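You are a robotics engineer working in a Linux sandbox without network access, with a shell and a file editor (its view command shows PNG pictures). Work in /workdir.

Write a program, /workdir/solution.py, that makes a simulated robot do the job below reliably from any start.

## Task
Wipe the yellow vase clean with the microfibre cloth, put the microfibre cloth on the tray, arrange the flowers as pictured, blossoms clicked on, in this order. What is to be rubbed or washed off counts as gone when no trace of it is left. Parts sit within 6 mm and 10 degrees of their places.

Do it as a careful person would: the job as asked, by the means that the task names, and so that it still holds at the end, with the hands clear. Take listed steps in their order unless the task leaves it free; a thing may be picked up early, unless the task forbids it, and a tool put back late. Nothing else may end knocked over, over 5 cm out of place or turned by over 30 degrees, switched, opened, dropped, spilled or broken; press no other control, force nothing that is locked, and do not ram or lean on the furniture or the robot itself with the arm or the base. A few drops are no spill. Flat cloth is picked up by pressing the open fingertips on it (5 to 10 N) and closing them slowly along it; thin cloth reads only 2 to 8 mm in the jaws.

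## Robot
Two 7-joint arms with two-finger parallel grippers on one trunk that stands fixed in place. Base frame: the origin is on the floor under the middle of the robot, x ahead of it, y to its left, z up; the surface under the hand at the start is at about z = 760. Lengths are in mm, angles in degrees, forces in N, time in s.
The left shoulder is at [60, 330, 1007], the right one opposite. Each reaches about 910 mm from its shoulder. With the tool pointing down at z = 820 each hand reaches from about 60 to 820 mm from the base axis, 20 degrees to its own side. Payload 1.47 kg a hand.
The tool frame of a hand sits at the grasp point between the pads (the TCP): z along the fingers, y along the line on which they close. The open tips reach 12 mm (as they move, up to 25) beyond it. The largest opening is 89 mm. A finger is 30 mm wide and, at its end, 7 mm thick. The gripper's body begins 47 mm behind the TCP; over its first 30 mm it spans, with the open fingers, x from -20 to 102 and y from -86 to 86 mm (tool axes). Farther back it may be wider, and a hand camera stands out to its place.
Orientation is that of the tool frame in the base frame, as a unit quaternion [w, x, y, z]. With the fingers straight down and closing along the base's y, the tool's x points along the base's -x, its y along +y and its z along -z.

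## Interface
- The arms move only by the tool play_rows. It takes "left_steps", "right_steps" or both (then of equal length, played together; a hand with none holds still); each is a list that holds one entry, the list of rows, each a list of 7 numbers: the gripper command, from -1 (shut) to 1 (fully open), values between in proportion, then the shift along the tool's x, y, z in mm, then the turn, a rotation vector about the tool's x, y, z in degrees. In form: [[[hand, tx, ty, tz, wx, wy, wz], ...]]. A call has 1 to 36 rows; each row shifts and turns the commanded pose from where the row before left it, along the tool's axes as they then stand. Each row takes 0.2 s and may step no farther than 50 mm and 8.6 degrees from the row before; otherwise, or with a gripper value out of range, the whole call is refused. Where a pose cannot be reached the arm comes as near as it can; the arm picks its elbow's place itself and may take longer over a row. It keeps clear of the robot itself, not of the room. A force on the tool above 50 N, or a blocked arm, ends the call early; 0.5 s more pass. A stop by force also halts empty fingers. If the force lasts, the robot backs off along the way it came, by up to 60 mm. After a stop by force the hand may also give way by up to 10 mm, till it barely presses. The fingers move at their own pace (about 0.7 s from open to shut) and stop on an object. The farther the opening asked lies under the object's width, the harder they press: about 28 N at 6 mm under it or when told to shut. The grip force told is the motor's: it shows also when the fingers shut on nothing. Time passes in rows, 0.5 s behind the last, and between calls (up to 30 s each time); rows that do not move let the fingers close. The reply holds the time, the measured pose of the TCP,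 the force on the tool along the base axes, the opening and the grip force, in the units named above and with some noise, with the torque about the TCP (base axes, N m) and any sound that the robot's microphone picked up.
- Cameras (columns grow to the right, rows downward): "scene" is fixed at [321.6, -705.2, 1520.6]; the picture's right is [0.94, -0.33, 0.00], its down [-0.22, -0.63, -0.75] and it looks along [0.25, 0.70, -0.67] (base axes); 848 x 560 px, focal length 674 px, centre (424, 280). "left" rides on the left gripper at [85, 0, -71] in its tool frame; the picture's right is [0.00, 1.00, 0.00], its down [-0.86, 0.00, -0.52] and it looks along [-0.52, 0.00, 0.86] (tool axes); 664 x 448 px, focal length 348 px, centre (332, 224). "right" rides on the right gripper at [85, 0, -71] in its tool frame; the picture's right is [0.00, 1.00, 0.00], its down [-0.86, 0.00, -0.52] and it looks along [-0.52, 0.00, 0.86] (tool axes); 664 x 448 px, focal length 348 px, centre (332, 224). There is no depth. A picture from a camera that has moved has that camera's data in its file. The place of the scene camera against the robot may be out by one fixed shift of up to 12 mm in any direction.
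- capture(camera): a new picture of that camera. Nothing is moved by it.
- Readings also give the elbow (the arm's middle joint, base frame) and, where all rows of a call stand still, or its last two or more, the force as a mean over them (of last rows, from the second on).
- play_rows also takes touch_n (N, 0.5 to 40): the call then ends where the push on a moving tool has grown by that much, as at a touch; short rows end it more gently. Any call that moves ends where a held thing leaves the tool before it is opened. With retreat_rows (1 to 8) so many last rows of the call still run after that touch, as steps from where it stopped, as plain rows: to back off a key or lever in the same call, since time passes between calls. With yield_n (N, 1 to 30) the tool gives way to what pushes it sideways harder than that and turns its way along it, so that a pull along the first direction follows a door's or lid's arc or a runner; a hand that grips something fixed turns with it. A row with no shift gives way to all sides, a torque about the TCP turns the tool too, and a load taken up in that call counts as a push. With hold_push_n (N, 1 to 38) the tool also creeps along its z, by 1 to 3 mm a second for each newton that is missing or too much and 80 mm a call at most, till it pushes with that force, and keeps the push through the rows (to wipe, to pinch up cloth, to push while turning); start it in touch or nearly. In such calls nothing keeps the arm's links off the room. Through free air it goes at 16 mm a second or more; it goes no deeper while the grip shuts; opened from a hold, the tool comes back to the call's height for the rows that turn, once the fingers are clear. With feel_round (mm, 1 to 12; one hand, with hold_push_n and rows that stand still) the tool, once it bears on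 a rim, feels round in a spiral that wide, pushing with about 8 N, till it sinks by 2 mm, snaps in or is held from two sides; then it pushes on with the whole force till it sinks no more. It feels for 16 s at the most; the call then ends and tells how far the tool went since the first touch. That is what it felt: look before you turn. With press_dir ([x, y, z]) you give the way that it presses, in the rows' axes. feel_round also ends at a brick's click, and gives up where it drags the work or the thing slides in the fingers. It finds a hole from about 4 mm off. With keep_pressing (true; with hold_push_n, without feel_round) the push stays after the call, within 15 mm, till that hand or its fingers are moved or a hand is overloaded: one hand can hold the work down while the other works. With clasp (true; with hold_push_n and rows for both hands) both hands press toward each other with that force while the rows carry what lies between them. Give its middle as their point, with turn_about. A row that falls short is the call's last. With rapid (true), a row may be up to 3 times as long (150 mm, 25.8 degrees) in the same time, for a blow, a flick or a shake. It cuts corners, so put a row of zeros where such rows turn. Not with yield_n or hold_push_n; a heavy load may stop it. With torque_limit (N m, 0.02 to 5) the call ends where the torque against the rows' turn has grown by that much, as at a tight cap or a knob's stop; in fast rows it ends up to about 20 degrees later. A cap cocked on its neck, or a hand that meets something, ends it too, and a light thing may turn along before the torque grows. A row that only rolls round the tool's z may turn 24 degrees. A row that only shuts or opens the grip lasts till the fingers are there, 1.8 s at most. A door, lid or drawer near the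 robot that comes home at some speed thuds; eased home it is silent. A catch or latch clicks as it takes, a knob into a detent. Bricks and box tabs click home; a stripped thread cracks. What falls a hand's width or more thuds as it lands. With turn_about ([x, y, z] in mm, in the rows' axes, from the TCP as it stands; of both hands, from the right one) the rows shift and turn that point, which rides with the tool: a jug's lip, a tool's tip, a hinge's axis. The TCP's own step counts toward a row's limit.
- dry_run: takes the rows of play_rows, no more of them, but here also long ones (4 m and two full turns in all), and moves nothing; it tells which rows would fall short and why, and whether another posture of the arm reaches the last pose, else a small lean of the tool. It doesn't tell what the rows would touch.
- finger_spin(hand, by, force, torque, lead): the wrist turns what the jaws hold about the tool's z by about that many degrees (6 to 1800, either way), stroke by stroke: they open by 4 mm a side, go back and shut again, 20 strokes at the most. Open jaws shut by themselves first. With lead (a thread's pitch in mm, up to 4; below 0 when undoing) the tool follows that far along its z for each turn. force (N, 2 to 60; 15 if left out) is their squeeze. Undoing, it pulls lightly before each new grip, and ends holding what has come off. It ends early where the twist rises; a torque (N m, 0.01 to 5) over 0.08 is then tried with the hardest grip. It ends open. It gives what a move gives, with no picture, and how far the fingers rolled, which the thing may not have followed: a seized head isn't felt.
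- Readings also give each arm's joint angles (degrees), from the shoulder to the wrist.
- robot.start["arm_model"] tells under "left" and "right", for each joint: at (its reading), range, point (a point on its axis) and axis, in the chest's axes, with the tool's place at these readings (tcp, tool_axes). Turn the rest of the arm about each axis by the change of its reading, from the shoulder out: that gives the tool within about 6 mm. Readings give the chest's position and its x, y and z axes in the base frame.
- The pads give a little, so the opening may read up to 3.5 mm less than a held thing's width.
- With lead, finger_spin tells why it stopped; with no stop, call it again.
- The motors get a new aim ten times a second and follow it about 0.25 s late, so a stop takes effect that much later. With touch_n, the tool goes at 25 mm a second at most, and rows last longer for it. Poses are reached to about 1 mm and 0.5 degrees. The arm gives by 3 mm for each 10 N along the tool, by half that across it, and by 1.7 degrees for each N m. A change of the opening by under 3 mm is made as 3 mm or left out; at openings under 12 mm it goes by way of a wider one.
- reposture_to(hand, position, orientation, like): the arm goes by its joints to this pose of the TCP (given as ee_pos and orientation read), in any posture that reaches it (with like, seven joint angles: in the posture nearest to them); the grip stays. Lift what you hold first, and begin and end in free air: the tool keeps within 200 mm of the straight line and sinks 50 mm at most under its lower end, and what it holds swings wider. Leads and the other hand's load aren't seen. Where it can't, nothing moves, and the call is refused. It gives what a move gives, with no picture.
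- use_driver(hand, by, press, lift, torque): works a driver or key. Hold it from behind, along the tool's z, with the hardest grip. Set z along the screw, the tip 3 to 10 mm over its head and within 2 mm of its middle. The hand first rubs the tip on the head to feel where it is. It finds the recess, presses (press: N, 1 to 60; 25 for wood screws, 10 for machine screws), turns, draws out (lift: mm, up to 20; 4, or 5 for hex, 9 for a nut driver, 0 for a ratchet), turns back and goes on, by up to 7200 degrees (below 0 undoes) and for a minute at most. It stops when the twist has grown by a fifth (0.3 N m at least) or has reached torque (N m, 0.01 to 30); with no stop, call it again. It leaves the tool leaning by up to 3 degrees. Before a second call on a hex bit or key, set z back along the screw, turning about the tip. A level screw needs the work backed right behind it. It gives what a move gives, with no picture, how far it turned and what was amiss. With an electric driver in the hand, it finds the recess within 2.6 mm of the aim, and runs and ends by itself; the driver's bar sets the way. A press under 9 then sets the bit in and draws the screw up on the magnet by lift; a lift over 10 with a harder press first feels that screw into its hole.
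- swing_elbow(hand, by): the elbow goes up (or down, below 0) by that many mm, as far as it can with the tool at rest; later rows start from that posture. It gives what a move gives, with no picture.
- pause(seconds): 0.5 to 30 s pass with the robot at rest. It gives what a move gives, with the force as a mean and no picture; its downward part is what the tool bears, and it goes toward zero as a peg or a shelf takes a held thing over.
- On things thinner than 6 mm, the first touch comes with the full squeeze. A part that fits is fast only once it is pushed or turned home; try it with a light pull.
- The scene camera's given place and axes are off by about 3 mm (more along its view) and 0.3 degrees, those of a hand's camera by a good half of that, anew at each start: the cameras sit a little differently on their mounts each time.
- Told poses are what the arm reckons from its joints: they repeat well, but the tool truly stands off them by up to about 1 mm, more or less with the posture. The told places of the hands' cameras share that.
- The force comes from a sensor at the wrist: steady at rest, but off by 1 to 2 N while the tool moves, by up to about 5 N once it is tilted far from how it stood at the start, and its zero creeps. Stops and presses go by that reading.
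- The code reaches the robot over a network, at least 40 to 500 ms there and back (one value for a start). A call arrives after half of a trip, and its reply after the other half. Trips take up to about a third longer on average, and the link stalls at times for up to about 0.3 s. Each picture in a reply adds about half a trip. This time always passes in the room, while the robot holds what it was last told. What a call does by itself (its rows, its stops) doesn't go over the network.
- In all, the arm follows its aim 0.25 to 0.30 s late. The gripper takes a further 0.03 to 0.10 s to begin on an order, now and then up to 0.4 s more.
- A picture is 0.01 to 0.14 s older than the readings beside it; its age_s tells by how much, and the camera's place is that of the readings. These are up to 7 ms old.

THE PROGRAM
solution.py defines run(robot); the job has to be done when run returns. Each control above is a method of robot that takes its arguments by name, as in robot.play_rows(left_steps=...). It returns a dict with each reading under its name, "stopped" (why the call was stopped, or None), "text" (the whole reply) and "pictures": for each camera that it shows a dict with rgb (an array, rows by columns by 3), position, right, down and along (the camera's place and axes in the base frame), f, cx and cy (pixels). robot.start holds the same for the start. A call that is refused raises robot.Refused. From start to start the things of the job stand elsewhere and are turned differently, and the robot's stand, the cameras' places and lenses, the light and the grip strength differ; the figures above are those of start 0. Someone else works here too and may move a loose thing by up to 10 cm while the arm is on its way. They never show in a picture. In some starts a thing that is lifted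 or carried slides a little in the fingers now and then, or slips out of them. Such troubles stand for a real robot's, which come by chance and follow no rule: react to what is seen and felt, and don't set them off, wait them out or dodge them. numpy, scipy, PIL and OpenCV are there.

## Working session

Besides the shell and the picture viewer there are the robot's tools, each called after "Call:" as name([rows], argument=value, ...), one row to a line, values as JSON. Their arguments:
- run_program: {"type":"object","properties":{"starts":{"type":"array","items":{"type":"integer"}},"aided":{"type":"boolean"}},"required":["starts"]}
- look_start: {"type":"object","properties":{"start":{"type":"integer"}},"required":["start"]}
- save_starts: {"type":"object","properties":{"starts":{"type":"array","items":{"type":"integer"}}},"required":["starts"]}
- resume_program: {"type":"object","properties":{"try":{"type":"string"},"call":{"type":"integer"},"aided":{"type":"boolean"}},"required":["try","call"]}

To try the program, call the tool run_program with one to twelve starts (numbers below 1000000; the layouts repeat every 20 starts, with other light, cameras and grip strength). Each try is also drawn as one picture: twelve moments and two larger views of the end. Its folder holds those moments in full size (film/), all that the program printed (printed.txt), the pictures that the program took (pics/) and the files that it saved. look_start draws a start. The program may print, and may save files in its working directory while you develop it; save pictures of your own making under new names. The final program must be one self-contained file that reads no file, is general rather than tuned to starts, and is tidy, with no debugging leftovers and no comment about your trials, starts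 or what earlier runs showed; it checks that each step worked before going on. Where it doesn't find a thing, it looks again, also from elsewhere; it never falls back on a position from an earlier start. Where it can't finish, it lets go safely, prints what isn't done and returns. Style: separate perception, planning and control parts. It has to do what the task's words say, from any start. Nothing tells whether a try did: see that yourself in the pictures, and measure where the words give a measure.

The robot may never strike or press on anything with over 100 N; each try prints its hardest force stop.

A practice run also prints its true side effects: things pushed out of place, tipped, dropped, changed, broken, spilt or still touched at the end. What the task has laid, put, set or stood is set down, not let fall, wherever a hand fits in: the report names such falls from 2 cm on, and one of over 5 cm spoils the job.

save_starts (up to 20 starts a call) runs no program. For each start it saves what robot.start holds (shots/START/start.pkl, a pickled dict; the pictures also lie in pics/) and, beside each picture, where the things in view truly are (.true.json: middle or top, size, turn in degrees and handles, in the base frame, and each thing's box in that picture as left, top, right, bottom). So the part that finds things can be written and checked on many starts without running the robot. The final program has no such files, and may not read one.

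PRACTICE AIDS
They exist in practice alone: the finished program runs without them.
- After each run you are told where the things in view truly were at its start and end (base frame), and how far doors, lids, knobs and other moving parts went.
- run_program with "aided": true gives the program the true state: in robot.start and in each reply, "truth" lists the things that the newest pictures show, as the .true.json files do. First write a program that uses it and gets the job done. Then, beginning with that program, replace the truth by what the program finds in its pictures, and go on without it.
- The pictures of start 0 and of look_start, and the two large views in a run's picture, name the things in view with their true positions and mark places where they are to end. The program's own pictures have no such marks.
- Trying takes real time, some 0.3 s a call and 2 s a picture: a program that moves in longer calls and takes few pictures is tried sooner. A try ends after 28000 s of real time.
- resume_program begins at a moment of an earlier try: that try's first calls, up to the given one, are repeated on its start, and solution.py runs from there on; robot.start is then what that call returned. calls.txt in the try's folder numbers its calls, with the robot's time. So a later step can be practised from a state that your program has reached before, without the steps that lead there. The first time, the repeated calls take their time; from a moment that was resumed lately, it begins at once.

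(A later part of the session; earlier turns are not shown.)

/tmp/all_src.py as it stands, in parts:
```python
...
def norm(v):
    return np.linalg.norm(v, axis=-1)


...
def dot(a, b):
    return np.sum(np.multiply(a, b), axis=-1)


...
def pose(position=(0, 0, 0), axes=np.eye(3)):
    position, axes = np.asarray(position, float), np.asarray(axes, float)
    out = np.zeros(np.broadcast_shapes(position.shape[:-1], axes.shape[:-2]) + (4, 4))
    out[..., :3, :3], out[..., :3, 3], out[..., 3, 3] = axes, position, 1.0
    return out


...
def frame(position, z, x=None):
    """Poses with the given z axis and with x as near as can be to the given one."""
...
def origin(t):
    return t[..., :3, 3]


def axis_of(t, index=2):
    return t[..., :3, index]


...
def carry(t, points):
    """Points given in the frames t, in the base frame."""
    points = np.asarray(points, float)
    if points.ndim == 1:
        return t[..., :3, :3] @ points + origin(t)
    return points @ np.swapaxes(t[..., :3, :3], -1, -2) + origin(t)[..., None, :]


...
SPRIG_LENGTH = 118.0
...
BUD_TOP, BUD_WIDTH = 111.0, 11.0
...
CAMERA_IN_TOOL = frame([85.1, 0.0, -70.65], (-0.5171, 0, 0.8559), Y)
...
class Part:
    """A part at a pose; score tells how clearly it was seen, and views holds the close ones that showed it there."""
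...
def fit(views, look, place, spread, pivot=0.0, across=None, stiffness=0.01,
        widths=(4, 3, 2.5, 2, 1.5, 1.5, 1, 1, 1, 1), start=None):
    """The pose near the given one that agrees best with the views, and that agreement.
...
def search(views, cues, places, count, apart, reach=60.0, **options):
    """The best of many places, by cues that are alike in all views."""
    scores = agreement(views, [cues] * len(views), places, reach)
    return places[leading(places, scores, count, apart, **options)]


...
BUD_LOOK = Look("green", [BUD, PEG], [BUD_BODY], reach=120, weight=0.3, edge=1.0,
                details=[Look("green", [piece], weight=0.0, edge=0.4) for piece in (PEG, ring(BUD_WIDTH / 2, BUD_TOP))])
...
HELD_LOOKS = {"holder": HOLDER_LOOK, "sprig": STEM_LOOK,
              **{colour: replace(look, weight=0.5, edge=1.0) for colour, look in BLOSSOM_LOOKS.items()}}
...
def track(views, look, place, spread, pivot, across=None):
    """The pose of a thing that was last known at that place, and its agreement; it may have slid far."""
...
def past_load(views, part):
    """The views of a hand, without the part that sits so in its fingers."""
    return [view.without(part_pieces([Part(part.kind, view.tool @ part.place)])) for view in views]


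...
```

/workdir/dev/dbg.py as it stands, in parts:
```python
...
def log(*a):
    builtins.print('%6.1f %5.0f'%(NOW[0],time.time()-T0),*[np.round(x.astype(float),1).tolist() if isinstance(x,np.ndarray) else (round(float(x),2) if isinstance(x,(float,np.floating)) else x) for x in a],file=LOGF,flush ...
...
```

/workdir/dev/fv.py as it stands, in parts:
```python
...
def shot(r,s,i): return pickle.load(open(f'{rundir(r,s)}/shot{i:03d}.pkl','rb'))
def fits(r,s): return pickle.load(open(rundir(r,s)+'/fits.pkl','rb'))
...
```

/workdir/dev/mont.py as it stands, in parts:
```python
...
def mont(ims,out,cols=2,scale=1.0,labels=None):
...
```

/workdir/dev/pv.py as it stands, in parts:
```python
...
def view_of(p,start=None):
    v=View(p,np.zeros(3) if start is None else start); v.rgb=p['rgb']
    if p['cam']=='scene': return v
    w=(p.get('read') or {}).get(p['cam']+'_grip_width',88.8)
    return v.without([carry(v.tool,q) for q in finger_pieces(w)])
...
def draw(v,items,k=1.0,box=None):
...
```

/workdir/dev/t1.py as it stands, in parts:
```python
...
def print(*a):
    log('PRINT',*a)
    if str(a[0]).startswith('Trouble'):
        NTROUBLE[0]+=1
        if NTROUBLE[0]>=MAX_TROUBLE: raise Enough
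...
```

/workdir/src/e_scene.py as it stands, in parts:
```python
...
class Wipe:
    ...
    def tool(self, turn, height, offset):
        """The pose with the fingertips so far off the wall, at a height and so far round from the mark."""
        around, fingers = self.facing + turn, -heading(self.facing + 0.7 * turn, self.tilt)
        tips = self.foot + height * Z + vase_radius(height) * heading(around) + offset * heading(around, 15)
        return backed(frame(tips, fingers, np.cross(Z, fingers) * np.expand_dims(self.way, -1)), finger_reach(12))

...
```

View /workdir/v/m.png

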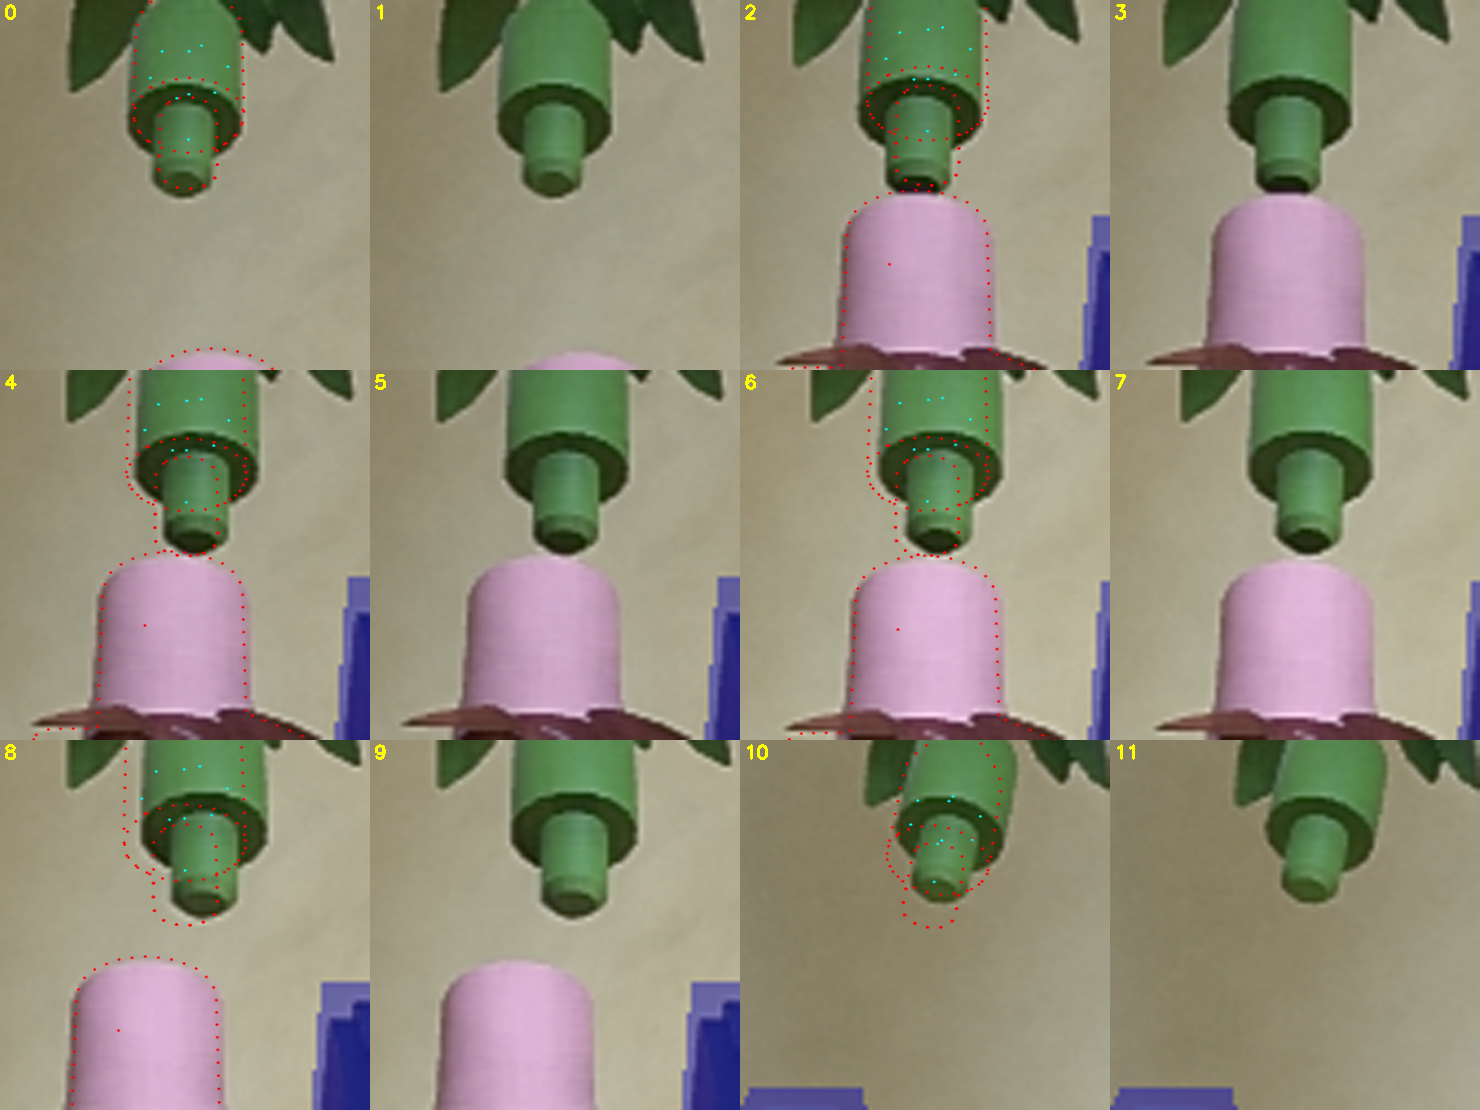

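```bash
cd /workdir; sed -n 683,720p runs/023_start1000/log.txt | cut -c1-140; cat dev/pv.py | head -40; sed -n '/^def track/,/^def find_held/p' src/c_see.py
```

```text
 984.7  2679 CLICK 1 l  c0.3 [592, 137, 1022] t31 
 986.7  2683    #531 play l [633.4, 137.4, 1044.6] F [0.4, -0.5, 0.2] w 31.7 q [5, 44, 5, 44, 25, 106, 93]   
 986.7  2685    #532 shot 146 left
 989.6  2690    #533 play l [604.7, 175.0, 1036.1] F [0.6, -0.7, 0.4] w 31.7 q [2, 32, 4, 64, 25, 100, 86]   
 989.6  2692    #534 shot 147 left
 992.5  2697    #535 play l [567.9, 152.7, 1059.7] F [0.7, -0.6, 0.3] w 31.7 q [4, 23, 4, 74, 26, 98, 88]   
 992.5  2698    #536 shot 148 left
 995.4  2702    #537 play l [597.8, 114.8, 1067.4] F [0.7, -0.8, 0.3] w 31.2 q [7, 33, 5, 58, 26, 101, 94]   
 995.4  2704    #538 shot 149 left
 998.0  2708    #539 play l [600.7, 144.7, 1051.2] F [0.8, -0.9, 0.3] w 31.2 q [4, 32, 4, 62, 25, 100, 90]   
 998.0  2710    #540 shot 150 left
 998.0  2711   fit45 find_held Hpink 5@150 0.54 d [-1.3, -1.6, -1.8] [-2.3, -1.7, -1.6] err [-2.9 -0.9 -2. ] tilt 20/20
1001.7  2717    #541 play l [633.7, 137.6, 1044.5] F [0.6, -1.0, 0.3] w 31.2 q [5, 44, 5, 44, 25, 106, 93]   
1001.7  2719    #542 shot 151 left
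1003.8  2722    #543 play l [603.6, 176.0, 1036.1] F [1.0, -0.8, -0.4] w 31.2 q [2, 32, 3, 65, 25, 100, 86]   
1003.8  2724    #544 shot 152 left
1006.1  2727    #545 play l [567.6, 152.5, 1059.7] F [0.8, -1.1, 0.3] w 31.2 q [4, 23, 4, 74, 26, 98, 88]   
1006.1  2729    #546 shot 153 left
1008.9  2733    #547 play l [597.6, 114.2, 1067.3] F [0.8, -0.7, 0.6] w 31.2 q [7, 33, 5, 58, 26, 101, 94]   
1008.9  2735    #548 shot 154 left
1010.9  2738    #549 play l [600.9, 145.7, 1050.8] F [1.2, -0.6, 0.3] w 31.2 q [4, 32, 4, 62, 25, 100, 90]   
1010.9  2740    #550 shot 155 left
1010.9  2742   fit46 find_held Hpink 5@155 0.64 d [-3.8, -0.7, -2.3] [-4.5, -1.2, -2.2] err [-2.3 -2.3 -1.2] tilt 20/20
1010.9  2742   fit47 find_planted BUD_LOOK 5@155 0.67 d [-0.6, -0.5, 2.5] [7.8, 6.5, -2.1] err [-3.4 -0.3  0.9] tilt 26/23
1014.8  2748    #551 play l [603.2, 149.1, 1026.2] F [0.7, -0.9, 0.2] w 31.2 q [2, 36, 5, 62, 29, 101, 88]   
1014.8  2750    #552 shot 156 left
1017.9  2755    #553 play l [600.5, 147.1, 1020.0] F [1.1, -0.8, 1.1] w 31.2 q [2, 35, 5, 64, 29, 100, 88] {'touch_n': 2.0}  stopped in row 
1017.9  2755   touch -> True 11.76 
1019.8  2760    #554 play l [602.8, 149.2, 1027.1] F [0.9, -1.0, 0.3] w 31.2 q [2, 36, 5, 61, 29, 102, 89]   
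1021.0  2762    #555 play l [603.1, 150.0, 1026.9] F [0.8, -1.0, 0.4] w 31.2 q [2, 36, 5, 61, 29, 102, 88]   
1021.0  2764    #556 shot 157 left
1024.0  2769    #557 play l [600.9, 148.0, 1019.9] F [1.1, -0.6, 1.0] w 31.2 q [2, 35, 5, 64, 29, 100, 88] {'touch_n': 2.0}  stopped in row 
1024.0  2769   touch -> True 12.04 
1025.1  2772    #558 play l [602.6, 149.9, 1025.0] F [0.5, -0.8, -0.1] w 31.2 q [2, 36, 5, 62, 29, 102, 88]   
1026.3  2774    #559 play l [602.0, 146.6, 1026.9] F [0.9, -0.7, 0.2] w 31.2 q [2, 36, 5, 62, 29, 102, 89]   
1026.3  2776    #560 shot 158 left
1029.2  2780    #561 play l [599.7, 145.2, 1020.9] F [1.2, -0.9, 1.4] w 31.2 q [2, 35, 5, 64, 29, 100, 88] {'touch_n': 2.0}  stopped in row 
1029.2  2780   touch -> True 11.74 
import sys,time,glob,pickle
G={}
exec(''.join(open(f).read() for f in sorted(glob.glob('/workdir/src/[a-h]_*.py'))),G); globals().update({k:v for k,v in G.items() if not k.startswith('__')})
from ds import *
from mont import mont
def view_of(p,start=None):
    v=View(p,np.zeros(3) if start is None else start); v.rgb=p['rgb']
    if p['cam']=='scene': return v
    w=(p.get('read') or {}).get(p['cam']+'_grip_width',88.8)
    return v.without([carry(v.tool,q) for q in finger_pieces(w)])
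def views_of(s): return [view_of(p) for p in shots(s) if p['cam']!='scene']
def draw(v,items,k=1.0,box=None):
    im=v.rgb.copy(); im[v.hidden>0]=im[v.hidden>0]//2+np.uint8((0,0,80))
    o=np.zeros(2)
    if box is not None:
        c=v.project(np.asarray(box[0],float))[0].round().astype(int); h=box[1]; c=np.clip(c,-300,900)
        im=cv2.copyMakeBorder(im,700,700,700,700,0)[c[1]+700-h:c[1]+700+h,c[0]+700-h:c[0]+700+h]; o=c-h
        im=(255*(im/255.)**(1/1.25)).astype(np.uint8)
    im=cv2.resize(im,None,fx=k,fy=k,interpolation=cv2.INTER_CUBIC)
    for look,place,*c in items:
        if place is None: continue
        pts=[np.vstack([sum(v.outline(place,l.pieces,l.covers,1.0))/2 for l in (look,*look.details)])]+[q.inner for q in look.cues]
        for j,P in enumerate(pts):
            uv,d=v.project(carry(place,P))
            for u in ((uv+0.5-o)*k-0.5)[(d>20)&(np.abs(uv).max(1)<3000)]: cv2.circle(im,tuple((u*16).round().astype(int).tolist()),12,c[0] if c else ((255,0,0) if j==0 else (0,255,255)),-1,cv2.LINE_AA,4)
    return im
def yaw(T): return float(azimuth_of(axis_of(T,0)))
def track(views, look, place, spread, pivot, across=None):
    """The pose of a thing that was last known at that place, and its agreement; it may have slid far."""
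    views = [view for view in views if view.frames(carry(place, pivot * Z), look.reach)]
    trials = np.random.default_rng(0).normal(size=(12000, 6)) * np.outer(np.linspace(0.3, 2.5, 12000), np.sign(spread))
    places = nudged(place, trials * spread, pivot, across)
    scores = agreement(views, [look.cues_in(view, place, 2.5) for view in views], places, np.inf)
    best = None
    for i in leading(places, scores - 0.03 * norm(trials), 4, 3, np.vstack(look.pieces)[::8]):
        found = fit(views, look, place, spread, pivot, across, 0.007, (2.5, 2, 2, 1.5, 1.5, 1, 1, 1, 1, 1), trials[i])
        best = found if best is None or found[1] > best[1] + 0.02 else best
    return best


def past_load(views, part):
    """The views of a hand, without the part that sits so in its fingers."""
    return [view.without(part_pieces([Part(part.kind, view.tool @ part.place)])) for view in views]


def find_held(views, part, grip):
```

```bash
cd /workdir; cat > dev/pc.py <<'EOF'
"""pc.py RUN : per blossom probe, offset of the peg from the tube as seen in the probe picture, and the outcome"""
from fv import *
import re
def vw(p):
    s=p['cam']; w,x,y,z=p['read'][s+'_orientation']; T=pose(p['read'][s+'_ee_pos'],Rotation.from_quat([x,y,z,w]).as_matrix())
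    return view_of(p,origin(T@CAMERA_IN_TOOL)-p['position'])
rows=[]
for d in sorted(glob.glob(f'/workdir/runs/{sys.argv[1]}_start*')):
    s=d.split('start')[-1]; r=sys.argv[1]; F=fits(r,s); mode=None
    for l in open(d+'/log.txt'):
        w=l.split()
        if len(w)<3: continue
        m=re.search(r'#\d+ play . (\[[^\]]*\])',l)
        if m: pos=np.array(eval(m.group(1)))
        if w[2].isupper() and w[2][0]!='#' and w[2]!='SEEK': mode=w[2]; n=0
        if len(w)>4 and w[3]=='shot': sh=int(w[4])
        if w[2].startswith('fit') and w[3]=='find_held': fh=F[int(w[2][3:])]
        if w[2].startswith('fit') and w[3]=='find_planted': fb=F[int(w[2][3:])]; bud=fb['after']
        if mode=='CLICK' and w[2]=='touch':
            n+=1; v=vw(shot(r,s,sh)); held=v.tool@fh['after']; out=axis_of(bud)
            kind=fh['look'][1:]
            vv=past_load([v],Part(kind,fh['after']))
            t0=time.time()
            p,sc=track(vv,BUD_LOOK,bud,(1.5,1.5,0,0,0,0),BUD_TOP)
            hp,hs=fit([v],HELD_LOOKS[kind],held,(1,1,0,0,0,0),0.0)
            ax=frame(np.zeros(3),out,axis_of(v.tool,0))[:3,:3]
            sight=origin(held)-v.position; sl=(sight/dot(sight,out))@ax
            mouth=origin(held)+pos-origin(v.tool)   # where the mouth was at the touch
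            d0=(carry(bud,SPRIG_LENGTH*Z)-mouth)@ax; d1=(carry(p,SPRIG_LENGTH*Z)-mouth)@ax; dh=(origin(hp)-origin(held))@ax
            rows.append((int(s),n,float(w[5]),*d0,*d1,sc,*dh[:2],hs,*sl[:2]))
            print(s,n,'%.1f'%float(w[5]),'d0',d0.round(1),'d1',d1.round(1),'%.2f'%sc,'held',dh[:2].round(1),'%.2f'%hs,'slant',sl[:2].round(2),'%.1fs'%(time.time()-t0),flush=True)
np.save('/workdir/v/pc%s.npy'%sys.argv[1],np.array(rows))
EOF
cd dev; python pc.py 023
```

```text
1000 1 13.6 d0 [ 0.4 -0.3  0.2] d1 [ 0.7 -0.6  0.2] 0.62 held [0.  0.1] 0.53 slant [ 1.19 -0.03] 0.2s
1000 2 8.0 d0 [-1.9 -0.4  5.7] d1 [-1.9 -0.6  5.7] 0.56 held [-0.   0.1] 0.53 slant [ 1.19 -0.03] 0.2s
1000 1 11.8 d0 [-0.9 -0.3  2. ] d1 [-1.7 -1.2  2. ] 0.48 held [-0.1 -0. ] 0.53 slant [ 1.24 -0.04] 0.2s
1000 2 12.0 d0 [-1.8 -0.1  1.7] d1 [-2.2 -1.   1.7] 0.49 held [-0.2  0.1] 0.53 slant [ 1.24 -0.04] 0.2s
1000 3 11.7 d0 [ 1.3 -0.8  2.1] d1 [ 0.7 -1.8  2.1] 0.50 held [-0.2  0.1] 0.52 slant [ 1.24 -0.04] 0.2s
1000 4 11.9 d0 [-0.5 -1.9  1.9] d1 [-0.4 -3.   1.9] 0.52 held [-0.2  0.1] 0.52 slant [ 1.24 -0.04] 0.2s
1000 5 11.8 d0 [0.1 0.4 2. ] d1 [-0.4 -0.6  2. ] 0.49 held [-0.2  0.1] 0.52 slant [ 1.24 -0.04] 0.2s
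1000 6 4.4 d0 [-1.8 -3.1  9.5] d1 [-0.6 -4.1  9.5] 0.47 held [-0.2  0.1] 0.52 slant [ 1.24 -0.04] 0.2s
1000 1 7.8 d0 [0.3 0.4 5.9] d1 [0.2 0.2 5.9] 0.52 held [ 0.1 -0. ] 0.65 slant [1.1 0. ] 0.2s
1000 1 6.6 d0 [-0.3 -0.3  7.1] d1 [-0.  -0.3  7.1] 0.58 held [0. 0.] 0.65 slant [ 1.16 -0.04] 0.2s
1000 1 11.5 d0 [-0.1  0.5  2.3] d1 [0.9 0.8 2.3] 0.58 held [ 0. -0.] 0.65 slant [1.42 0.04] 0.2s
1000 2 7.1 d0 [-1.5  0.   6.7] d1 [-1.3 -0.3  6.7] 0.57 held [-0. -0.] 0.64 slant [1.42 0.04] 0.2s
1000 1 7.7 d0 [-0.   0.6  6.1] d1 [1.3 0.1 6.1] 0.54 held [ 0. -0.] 0.56 slant [ 1.14 -0.06] 0.2s
1002 1 8.8 d0 [-1.   0.1  5. ] d1 [-1.1  0.5  5. ] 0.58 held [-0.   0.1] 0.55 slant [ 1.14 -0.05] 0.2s
1002 1 14.8 d0 [-0.  -0.2 -1. ] d1 [ 0.1 -0.5 -1. ] 0.63 held [0.1 0. ] 0.65 slant [1.14 0.06] 0.2s
1002 2 14.4 d0 [-1.8 -0.2 -0.6] d1 [-0.2 -1.7 -0.6] 0.62 held [0.1 0. ] 0.65 slant [1.14 0.06] 0.2s
1002 3 14.6 d0 [ 1.4  0.2 -0.8] d1 [ 3.  -1.6 -0.8] 0.64 held [ 0. -0.] 0.65 slant [1.14 0.06] 0.2s
1002 4 14.5 d0 [-0.5 -1.7 -0.8] d1 [ 0.8 -3.5 -0.8] 0.62 held [ 0.1 -0. ] 0.65 slant [1.14 0.06] 0.2s
1002 5 14.6 d0 [-0.4  1.5 -0.8] d1 [ 1.4 -0.  -0.8] 0.62 held [0.1 0. ] 0.65 slant [1.14 0.06] 0.3s
1002 6 14.6 d0 [-2.3 -1.9 -0.8] d1 [-0.7 -3.5 -0.8] 0.60 held [ 0.1 -0. ] 0.65 slant [1.14 0.06] 0.2s
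1002 7 14.6 d0 [ 0.9  1.8 -0.8] d1 [ 2.2 -0.1 -0.8] 0.63 held [0.1 0. ] 0.65 slant [1.14 0.06] 0.2s
1002 8 7.6 d0 [-3.2  1.7  6.3] d1 [-1.  -0.6  6.3] 0.61 held [0.1 0. ] 0.65 slant [1.14 0.06] 0.2s
1002 1 7.8 d0 [-0.5  0.2  5.9] d1 [-0.3  0.4  5.9] 0.55 held [0.1 0. ] 0.61 slant [ 1.15 -0.04] 0.2s
1002 1 15.7 d0 [ 0.3  0.4 -2. ] d1 [ 0.3  0.6 -2. ] 0.46 held [-0.   0.2] 0.60 slant [ 0.89 -0.06] 0.2s
1002 2 8.2 d0 [-1.3 -0.3  5.6] d1 [-1.   0.1  5.6] 0.39 held [-0.1  0.2] 0.60 slant [ 0.89 -0.06] 0.2s
1002 1 16.0 d0 [-0.1 -0.8 -2.2] d1 [-0.1 -0.9 -2.2] 0.59 held [-0.1  0. ] 0.65 slant [ 1.09 -0.02] 0.2s
1002 2 9.2 d0 [-0.8 -0.6  4.5] d1 [-0.3 -1.   4.5] 0.59 held [-0.2  0. ] 0.64 slant [ 1.09 -0.02] 0.2s
1010 1 8.0 d0 [-0.7 -0.   5.8] d1 [-0.4  0.1  5.8] 0.62 held [-0. -0.] 0.52 slant [1.13 0.03] 0.2s
1010 1 11.7 d0 [-0.6 -0.3  2.1] d1 [-0.4  0.2  2.1] 0.62 held [0. 0.] 0.66 slant [1.06 0.04] 0.2s
1010 2 6.9 d0 [-2.5  0.3  6.9] d1 [-1.6  0.6  6.9] 0.60 held [-0.   0.1] 0.67 slant [1.06 0.04] 0.2s
1010 1 7.7 d0 [-0.4  0.2  6. ] d1 [0.3 0.5 6. ] 0.65 held [0. 0.] 0.59 slant [1.78 0.05] 0.2s
1010 1 7.3 d0 [-0.8 -0.   6.5] d1 [-0.  -0.5  6.5] 0.51 held [0.1 0. ] 0.50 slant [ 1.1  -0.01] 0.2s
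1010 1 8.8 d0 [-0.5 -0.1  4.9] d1 [-0.8 -0.2  4.9] 0.54 held [ 0.1 -0. ] 0.53 slant [ 1.15 -0.05] 0.2s
1015 1 7.8 d0 [-0.3 -1.1  6. ] d1 [-0.2 -0.9  6. ] 0.59 held [-0.  -0.1] 0.49 slant [1.1  0.06] 0.2s
1015 1 17.1 d0 [-0.5  0.5 -3.3] d1 [-0.4  0.3 -3.3] 0.48 held [ 0. -0.] 0.60 slant [ 1.13 -0.01] 0.2s
1015 2 10.2 d0 [-2.5  1.1  3.7] d1 [-2.2 -0.9  3.7] 0.47 held [ 0.  -0.1] 0.59 slant [ 1.13 -0.01] 0.2s
1015 1 8.2 d0 [-0.5 -0.8  5.6] d1 [ 0.3 -0.7  5.6] 0.58 held [ 0.  -0.1] 0.61 slant [1.08 0.05] 0.2s
1015 1 13.5 d0 [0.  0.6 0.3] d1 [-0.4  0.7  0.3] 0.46 held [ 0.1 -0.1] 0.49 slant [1.06 0.1 ] 0.2s
1015 2 12.8 d0 [-1.5 -0.2  1. ] d1 [-1.9  2.8  1. ] 0.44 held [ 0.1 -0.1] 0.48 slant [1.05 0.1 ] 0.2s
1015 3 12.8 d0 [2.3 0.  1. ] d1 [1.8 3.3 1. ] 0.48 held [-0.  -0.1] 0.48 slant [1.05 0.1 ] 0.3s
1015 4 13.1 d0 [ 0.6 -0.7  0.7] d1 [0.5 1.7 0.7] 0.45 held [ 0.  -0.1] 0.49 slant [1.05 0.1 ] 0.2s
1015 5 12.9 d0 [0.4 2.4 0.9] d1 [-0.1  5.6  0.9] 0.49 held [ 0.  -0.2] 0.49 slant [1.05 0.1 ] 0.2s
1015 6 13.0 d0 [-0.8 -0.9  0.8] d1 [-0.9  1.2  0.8] 0.41 held [ 0.1 -0.1] 0.49 slant [1.05 0.1 ] 0.3s
1015 7 12.7 d0 [2.7 3.1 1.1] d1 [2.3 6.3 1.1] 0.52 held [-0.  -0.1] 0.48 slant [1.05 0.1 ] 0.3s
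1015 8 5.5 d0 [-0.8  3.7  8.7] d1 [-1.4  6.9  8.7] 0.47 held [ 0.  -0.2] 0.49 slant [1.05 0.1 ] 0.3s
1015 1 8.1 d0 [-0.5  0.1  5.6] d1 [-0.2 -0.1  5.6] 0.57 held [-0.1  0. ] 0.44 slant [1.6  0.01] 0.2s
1017 1 8.2 d0 [-0.7  0.1  5.5] d1 [-2.8  0.3  5.5] 0.59 held [-0. -0.] 0.31 slant [1.52 0.03] 0.2s
1017 1 14.7 d0 [ 0.1  0.2 -0.9] d1 [-0.3  0.2 -0.9] 0.66 held [ 0.  -0.1] 0.62 slant [ 1.52 -0.  ] 0.2s
1017 2 14.3 d0 [-1.6 -0.8 -0.5] d1 [ 0.4 -2.4 -0.5] 0.66 held [ 0.  -0.1] 0.62 slant [ 1.52 -0.  ] 0.2s
1017 3 14.3 d0 [ 1.5 -0.6 -0.5] d1 [ 3.7 -2.5 -0.5] 0.68 held [-0. -0.] 0.61 slant [ 1.52 -0.  ] 0.3s
1017 4 14.2 d0 [ 0.4 -2.4 -0.4] d1 [ 2.5 -3.9 -0.4] 0.68 held [-0.  -0.1] 0.61 slant [ 1.52 -0.  ] 0.2s
1017 5 14.5 d0 [ 0.7  0.9 -0.8] d1 [ 2.6 -0.7 -0.8] 0.67 held [-0.  -0.1] 0.62 slant [ 1.52 -0.  ] 0.2s
1017 6 14.4 d0 [-1.1 -2.7 -0.6] d1 [ 1.2 -4.  -0.6] 0.67 held [-0.  -0.1] 0.62 slant [ 1.52 -0.  ] 0.2s
1017 7 14.5 d0 [ 2.2  1.  -0.8] d1 [ 4.4 -0.5 -0.8] 0.68 held [-0.  -0.1] 0.62 slant [ 1.52 -0.  ] 0.2s
1017 8 13.9 d0 [-1.8  0.5 -0.1] d1 [ 0.8 -1.4 -0.1] 0.67 held [-0.  -0.1] 0.62 slant [ 1.52 -0.  ] 0.2s
1017 9 5.8 d0 [ 2.3 -2.8  8. ] d1 [ 5.9 -5.2  8. ] 0.70 held [-0.  -0.1] 0.62 slant [ 1.52 -0.  ] 0.2s
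1017 1 15.6 d0 [ 0.6 -0.2 -1.9] d1 [ 0.3  0.2 -1.9] 0.58 held [-0.1  0. ] 0.62 slant [1.61 0.  ] 0.2s
1017 2 9.9 d0 [-1.1  0.3  3.9] d1 [-1.6  0.5  3.9] 0.55 held [-0.1  0. ] 0.62 slant [1.6 0. ] 0.2s
1017 1 9.1 d0 [-0.3  0.4  4.6] d1 [-0.4  1.   4.6] 0.50 held [0.1 0.1] 0.63 slant [1.15 0.01] 0.2s
1017 1 9.2 d0 [-0.8  0.3  4.6] d1 [-0.7  0.4  4.6] 0.48 held [-0.  -0.1] 0.64 slant [ 1.1  -0.04] 0.2s
1017 1 14.0 d0 [-0.6  0.2 -0.3] d1 [-0.4  0.2 -0.3] 0.50 held [-0.1 -0. ] 0.63 slant [1.09 0.03] 0.2s
1017 2 9.6 d0 [-1.8  0.1  4.1] d1 [-2.9  0.5  4.1] 0.45 held [-0.1 -0.1] 0.63 slant [1.09 0.03] 0.2s
1019 1 8.0 d0 [-0.3  1.   5.8] d1 [0.6 1.  5.8] 0.48 held [-0.1  0.4] 0.43 slant [1.12 0.01] 0.2s
1019 1 7.8 d0 [-0.  -0.1  6. ] d1 [-0.4  0.1  6. ] 0.47 held [0.1 0.1] 0.50 slant [ 1.14 -0.03] 0.2s
1019 1 8.4 d0 [ 0.2 -0.1  5.4] d1 [ 0.1 -0.5  5.4] 0.53 held [-0.1  0.1] 0.56 slant [1.09 0.01] 0.2s
1019 1 16.2 d0 [-0.   0.4 -2.4] d1 [ 1.5 -0.4 -2.4] 0.46 held [-0. -0.] 0.64 slant [1.1  0.04] 0.2s
1019 2 9.2 d0 [-2.2  1.   4.6] d1 [-0.7  0.1  4.6] 0.46 held [0. 0.] 0.64 slant [1.1  0.04] 0.2s
1019 1 8.6 d0 [-0.2  0.5  5.1] d1 [0.  0.3 5.1] 0.54 held [ 0. -0.] 0.60 slant [ 1.19 -0.01] 0.2s
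1023 1 7.6 d0 [ 0.1 -0.3  6.2] d1 [ 0.6 -0.9  6.2] 0.43 held [-0. -0.] 0.57 slant [0.8  0.02] 0.2s
1023 1 10.2 d0 [ 0.2 -0.6  3.6] d1 [-0.1 -0.5  3.6] 0.61 held [0. 0.] 0.63 slant [ 1.2  -0.06] 0.2s
1023 1 14.1 d0 [-0.5 -0.8 -0.3] d1 [-0.8 -0.3 -0.3] 0.57 held [0. 0.] 0.62 slant [ 1.2  -0.06] 0.2s
1023 2 10.2 d0 [-1.6 -0.7  3.6] d1 [-3.1 -0.   3.6] 0.54 held [ 0. -0.] 0.62 slant [ 1.2  -0.06] 0.2s
1023 1 8.2 d0 [-0.3  0.   5.6] d1 [0.1 0.3 5.6] 0.49 held [-0.  0.] 0.56 slant [1.09 0.1 ] 0.2s
1023 1 8.9 d0 [-0.7  0.6  4.9] d1 [-0.8  0.5  4.9] 0.54 held [ 0. -0.] 0.58 slant [ 1.15 -0.04] 0.2s
1027 1 15.1 d0 [ 0.9 -0.5 -1.3] d1 [ 0.8 -0.7 -1.3] 0.47 held [0.  0.1] 0.30 slant [1.16 0.02] 0.2s
1027 2 9.0 d0 [-0.7 -0.6  4.9] d1 [-0.4 -0.7  4.9] 0.44 held [-0.2  0.1] 0.31 slant [1.16 0.02] 0.2s
1027 1 15.7 d0 [-0.1 -0.2 -1.9] d1 [ 0.2 -0.1 -1.9] 0.58 held [0. 0.] 0.60 slant [ 1.12 -0.01] 0.2s
1027 2 9.1 d0 [-2.7  0.1  4.8] d1 [-1.6 -0.1  4.8] 0.59 held [-0.1  0.1] 0.58 slant [ 1.12 -0.01] 0.2s
1027 1 15.0 d0 [-0.3  0.1 -1.2] d1 [-0.1 -0.4 -1.2] 0.60 held [-0.  0.] 0.65 slant [ 1.1 -0. ] 0.2s
1027 2 14.5 d0 [-2.3 -0.  -0.7] d1 [ 0.8 -0.7 -0.7] 0.62 held [-0.1 -0. ] 0.64 slant [ 1.1 -0. ] 0.2s
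1027 3 14.7 d0 [ 0.8 -0.2 -0.9] d1 [ 4.4 -0.9 -0.9] 0.63 held [-0.1  0. ] 0.65 slant [ 1.1 -0. ] 0.3s
1027 4 14.7 d0 [-0.9 -1.3 -1. ] d1 [ 2.8 -1.4 -1. ] 0.63 held [-0.1  0. ] 0.64 slant [ 1.1 -0. ] 0.2s
1027 5 14.7 d0 [-0.5  1.9 -0.9] d1 [ 3.1  1.4 -0.9] 0.63 held [-0.1  0.1] 0.65 slant [ 1.1 -0. ] 0.2s
1027 6 14.6 d0 [-2.4 -1.8 -0.8] d1 [ 1.  -2.  -0.8] 0.59 held [-0.1 -0.1] 0.65 slant [ 1.1 -0. ] 0.2s
1027 7 14.8 d0 [ 0.7  1.3 -1. ] d1 [ 3.8  0.4 -1. ] 0.65 held [-0.   0.1] 0.64 slant [ 1.1 -0. ] 0.2s
1027 8 12.5 d0 [-3.   1.4  1.3] d1 [0.7 0.4 1.3] 0.59 held [-0.1  0. ] 0.65 slant [ 1.1 -0. ] 0.2s
1027 9 14.8 d0 [ 0.5 -2.2 -1. ] d1 [ 2.9 -3.5 -1. ] 0.66 held [-0.1  0. ] 0.64 slant [ 1.1 -0. ] 0.2s
1027 10 8.2 d0 [-4.8  0.1  5.7] d1 [-1.7 -1.2  5.7] 0.57 held [-0.1 -0. ] 0.65 slant [ 1.1 -0. ] 0.2s
1027 1 16.5 d0 [ 0.2  0.3 -2.8] d1 [-0.4 -0.6 -2.8] 0.40 held [ 0. -0.] 0.66 slant [0.88 0.03] 0.2s
1027 2 9.4 d0 [-1.6  0.5  4.4] d1 [-1.8  0.5  4.4] 0.38 held [-0.  -0.1] 0.66 slant [0.88 0.03] 0.2s
1027 1 8.6 d0 [-0.8 -0.7  5.3] d1 [-1.6 -1.5  5.3] 0.57 held [0. 0.] 0.56 slant [1.1  0.02] 0.2s
1029 1 8.3 d0 [-0.1 -0.   5.5] d1 [-0.1  0.3  5.5] 0.53 held [ 0.1 -0. ] 0.37 slant [ 1.11 -0.01] 0.2s
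1029 1 10.0 d0 [-0.4 -0.2  3.8] d1 [-1.7 -0.4  3.8] 0.48 held [ 0.1 -0.1] 0.59 slant [1.13 0.05] 0.2s
1029 1 9.3 d0 [-0.5 -0.2  4.5] d1 [-0.4  0.2  4.5] 0.59 held [ 0.1 -0. ] 0.60 slant [1.14 0.07] 0.2s
1029 1 7.6 d0 [ 0.2 -0.3  6.2] d1 [0.5 0.1 6.2] 0.42 held [-0.  0.] 0.61 slant [ 1.11 -0.01] 0.2s
1029 1 8.8 d0 [-1.4 -0.3  5.1] d1 [-1.6 -0.1  5.1] 0.57 held [0. 0.] 0.60 slant [ 1.12 -0.01] 0.2s
```

```bash
cd /workdir; python - <<'EOF'
s=open('dev/pc.py').read()
s=s.replace("rows=[]","rows=[]; ims=[]").replace("            rows.append(","            if n<=2 and (sc<0.47 or norm(d1-d0)>1.0): ims.append(draw(v,[(BUD_LOOK,bud,(0,0,255)),(BUD_LOOK,p)],3.6,(carry(p,112*Z),34)))\n            rows.append(")
s=s.replace("            print(s,n,","            if 0: print(s,n,")
s+="\nprint(len(ims)); mont(ims[:30],'/workdir/v/m.png',6,1.0)\n"
open('dev/pc2.py','w').write(s)
EOF
cd dev; python pc2.py 023
```

```text
27
```

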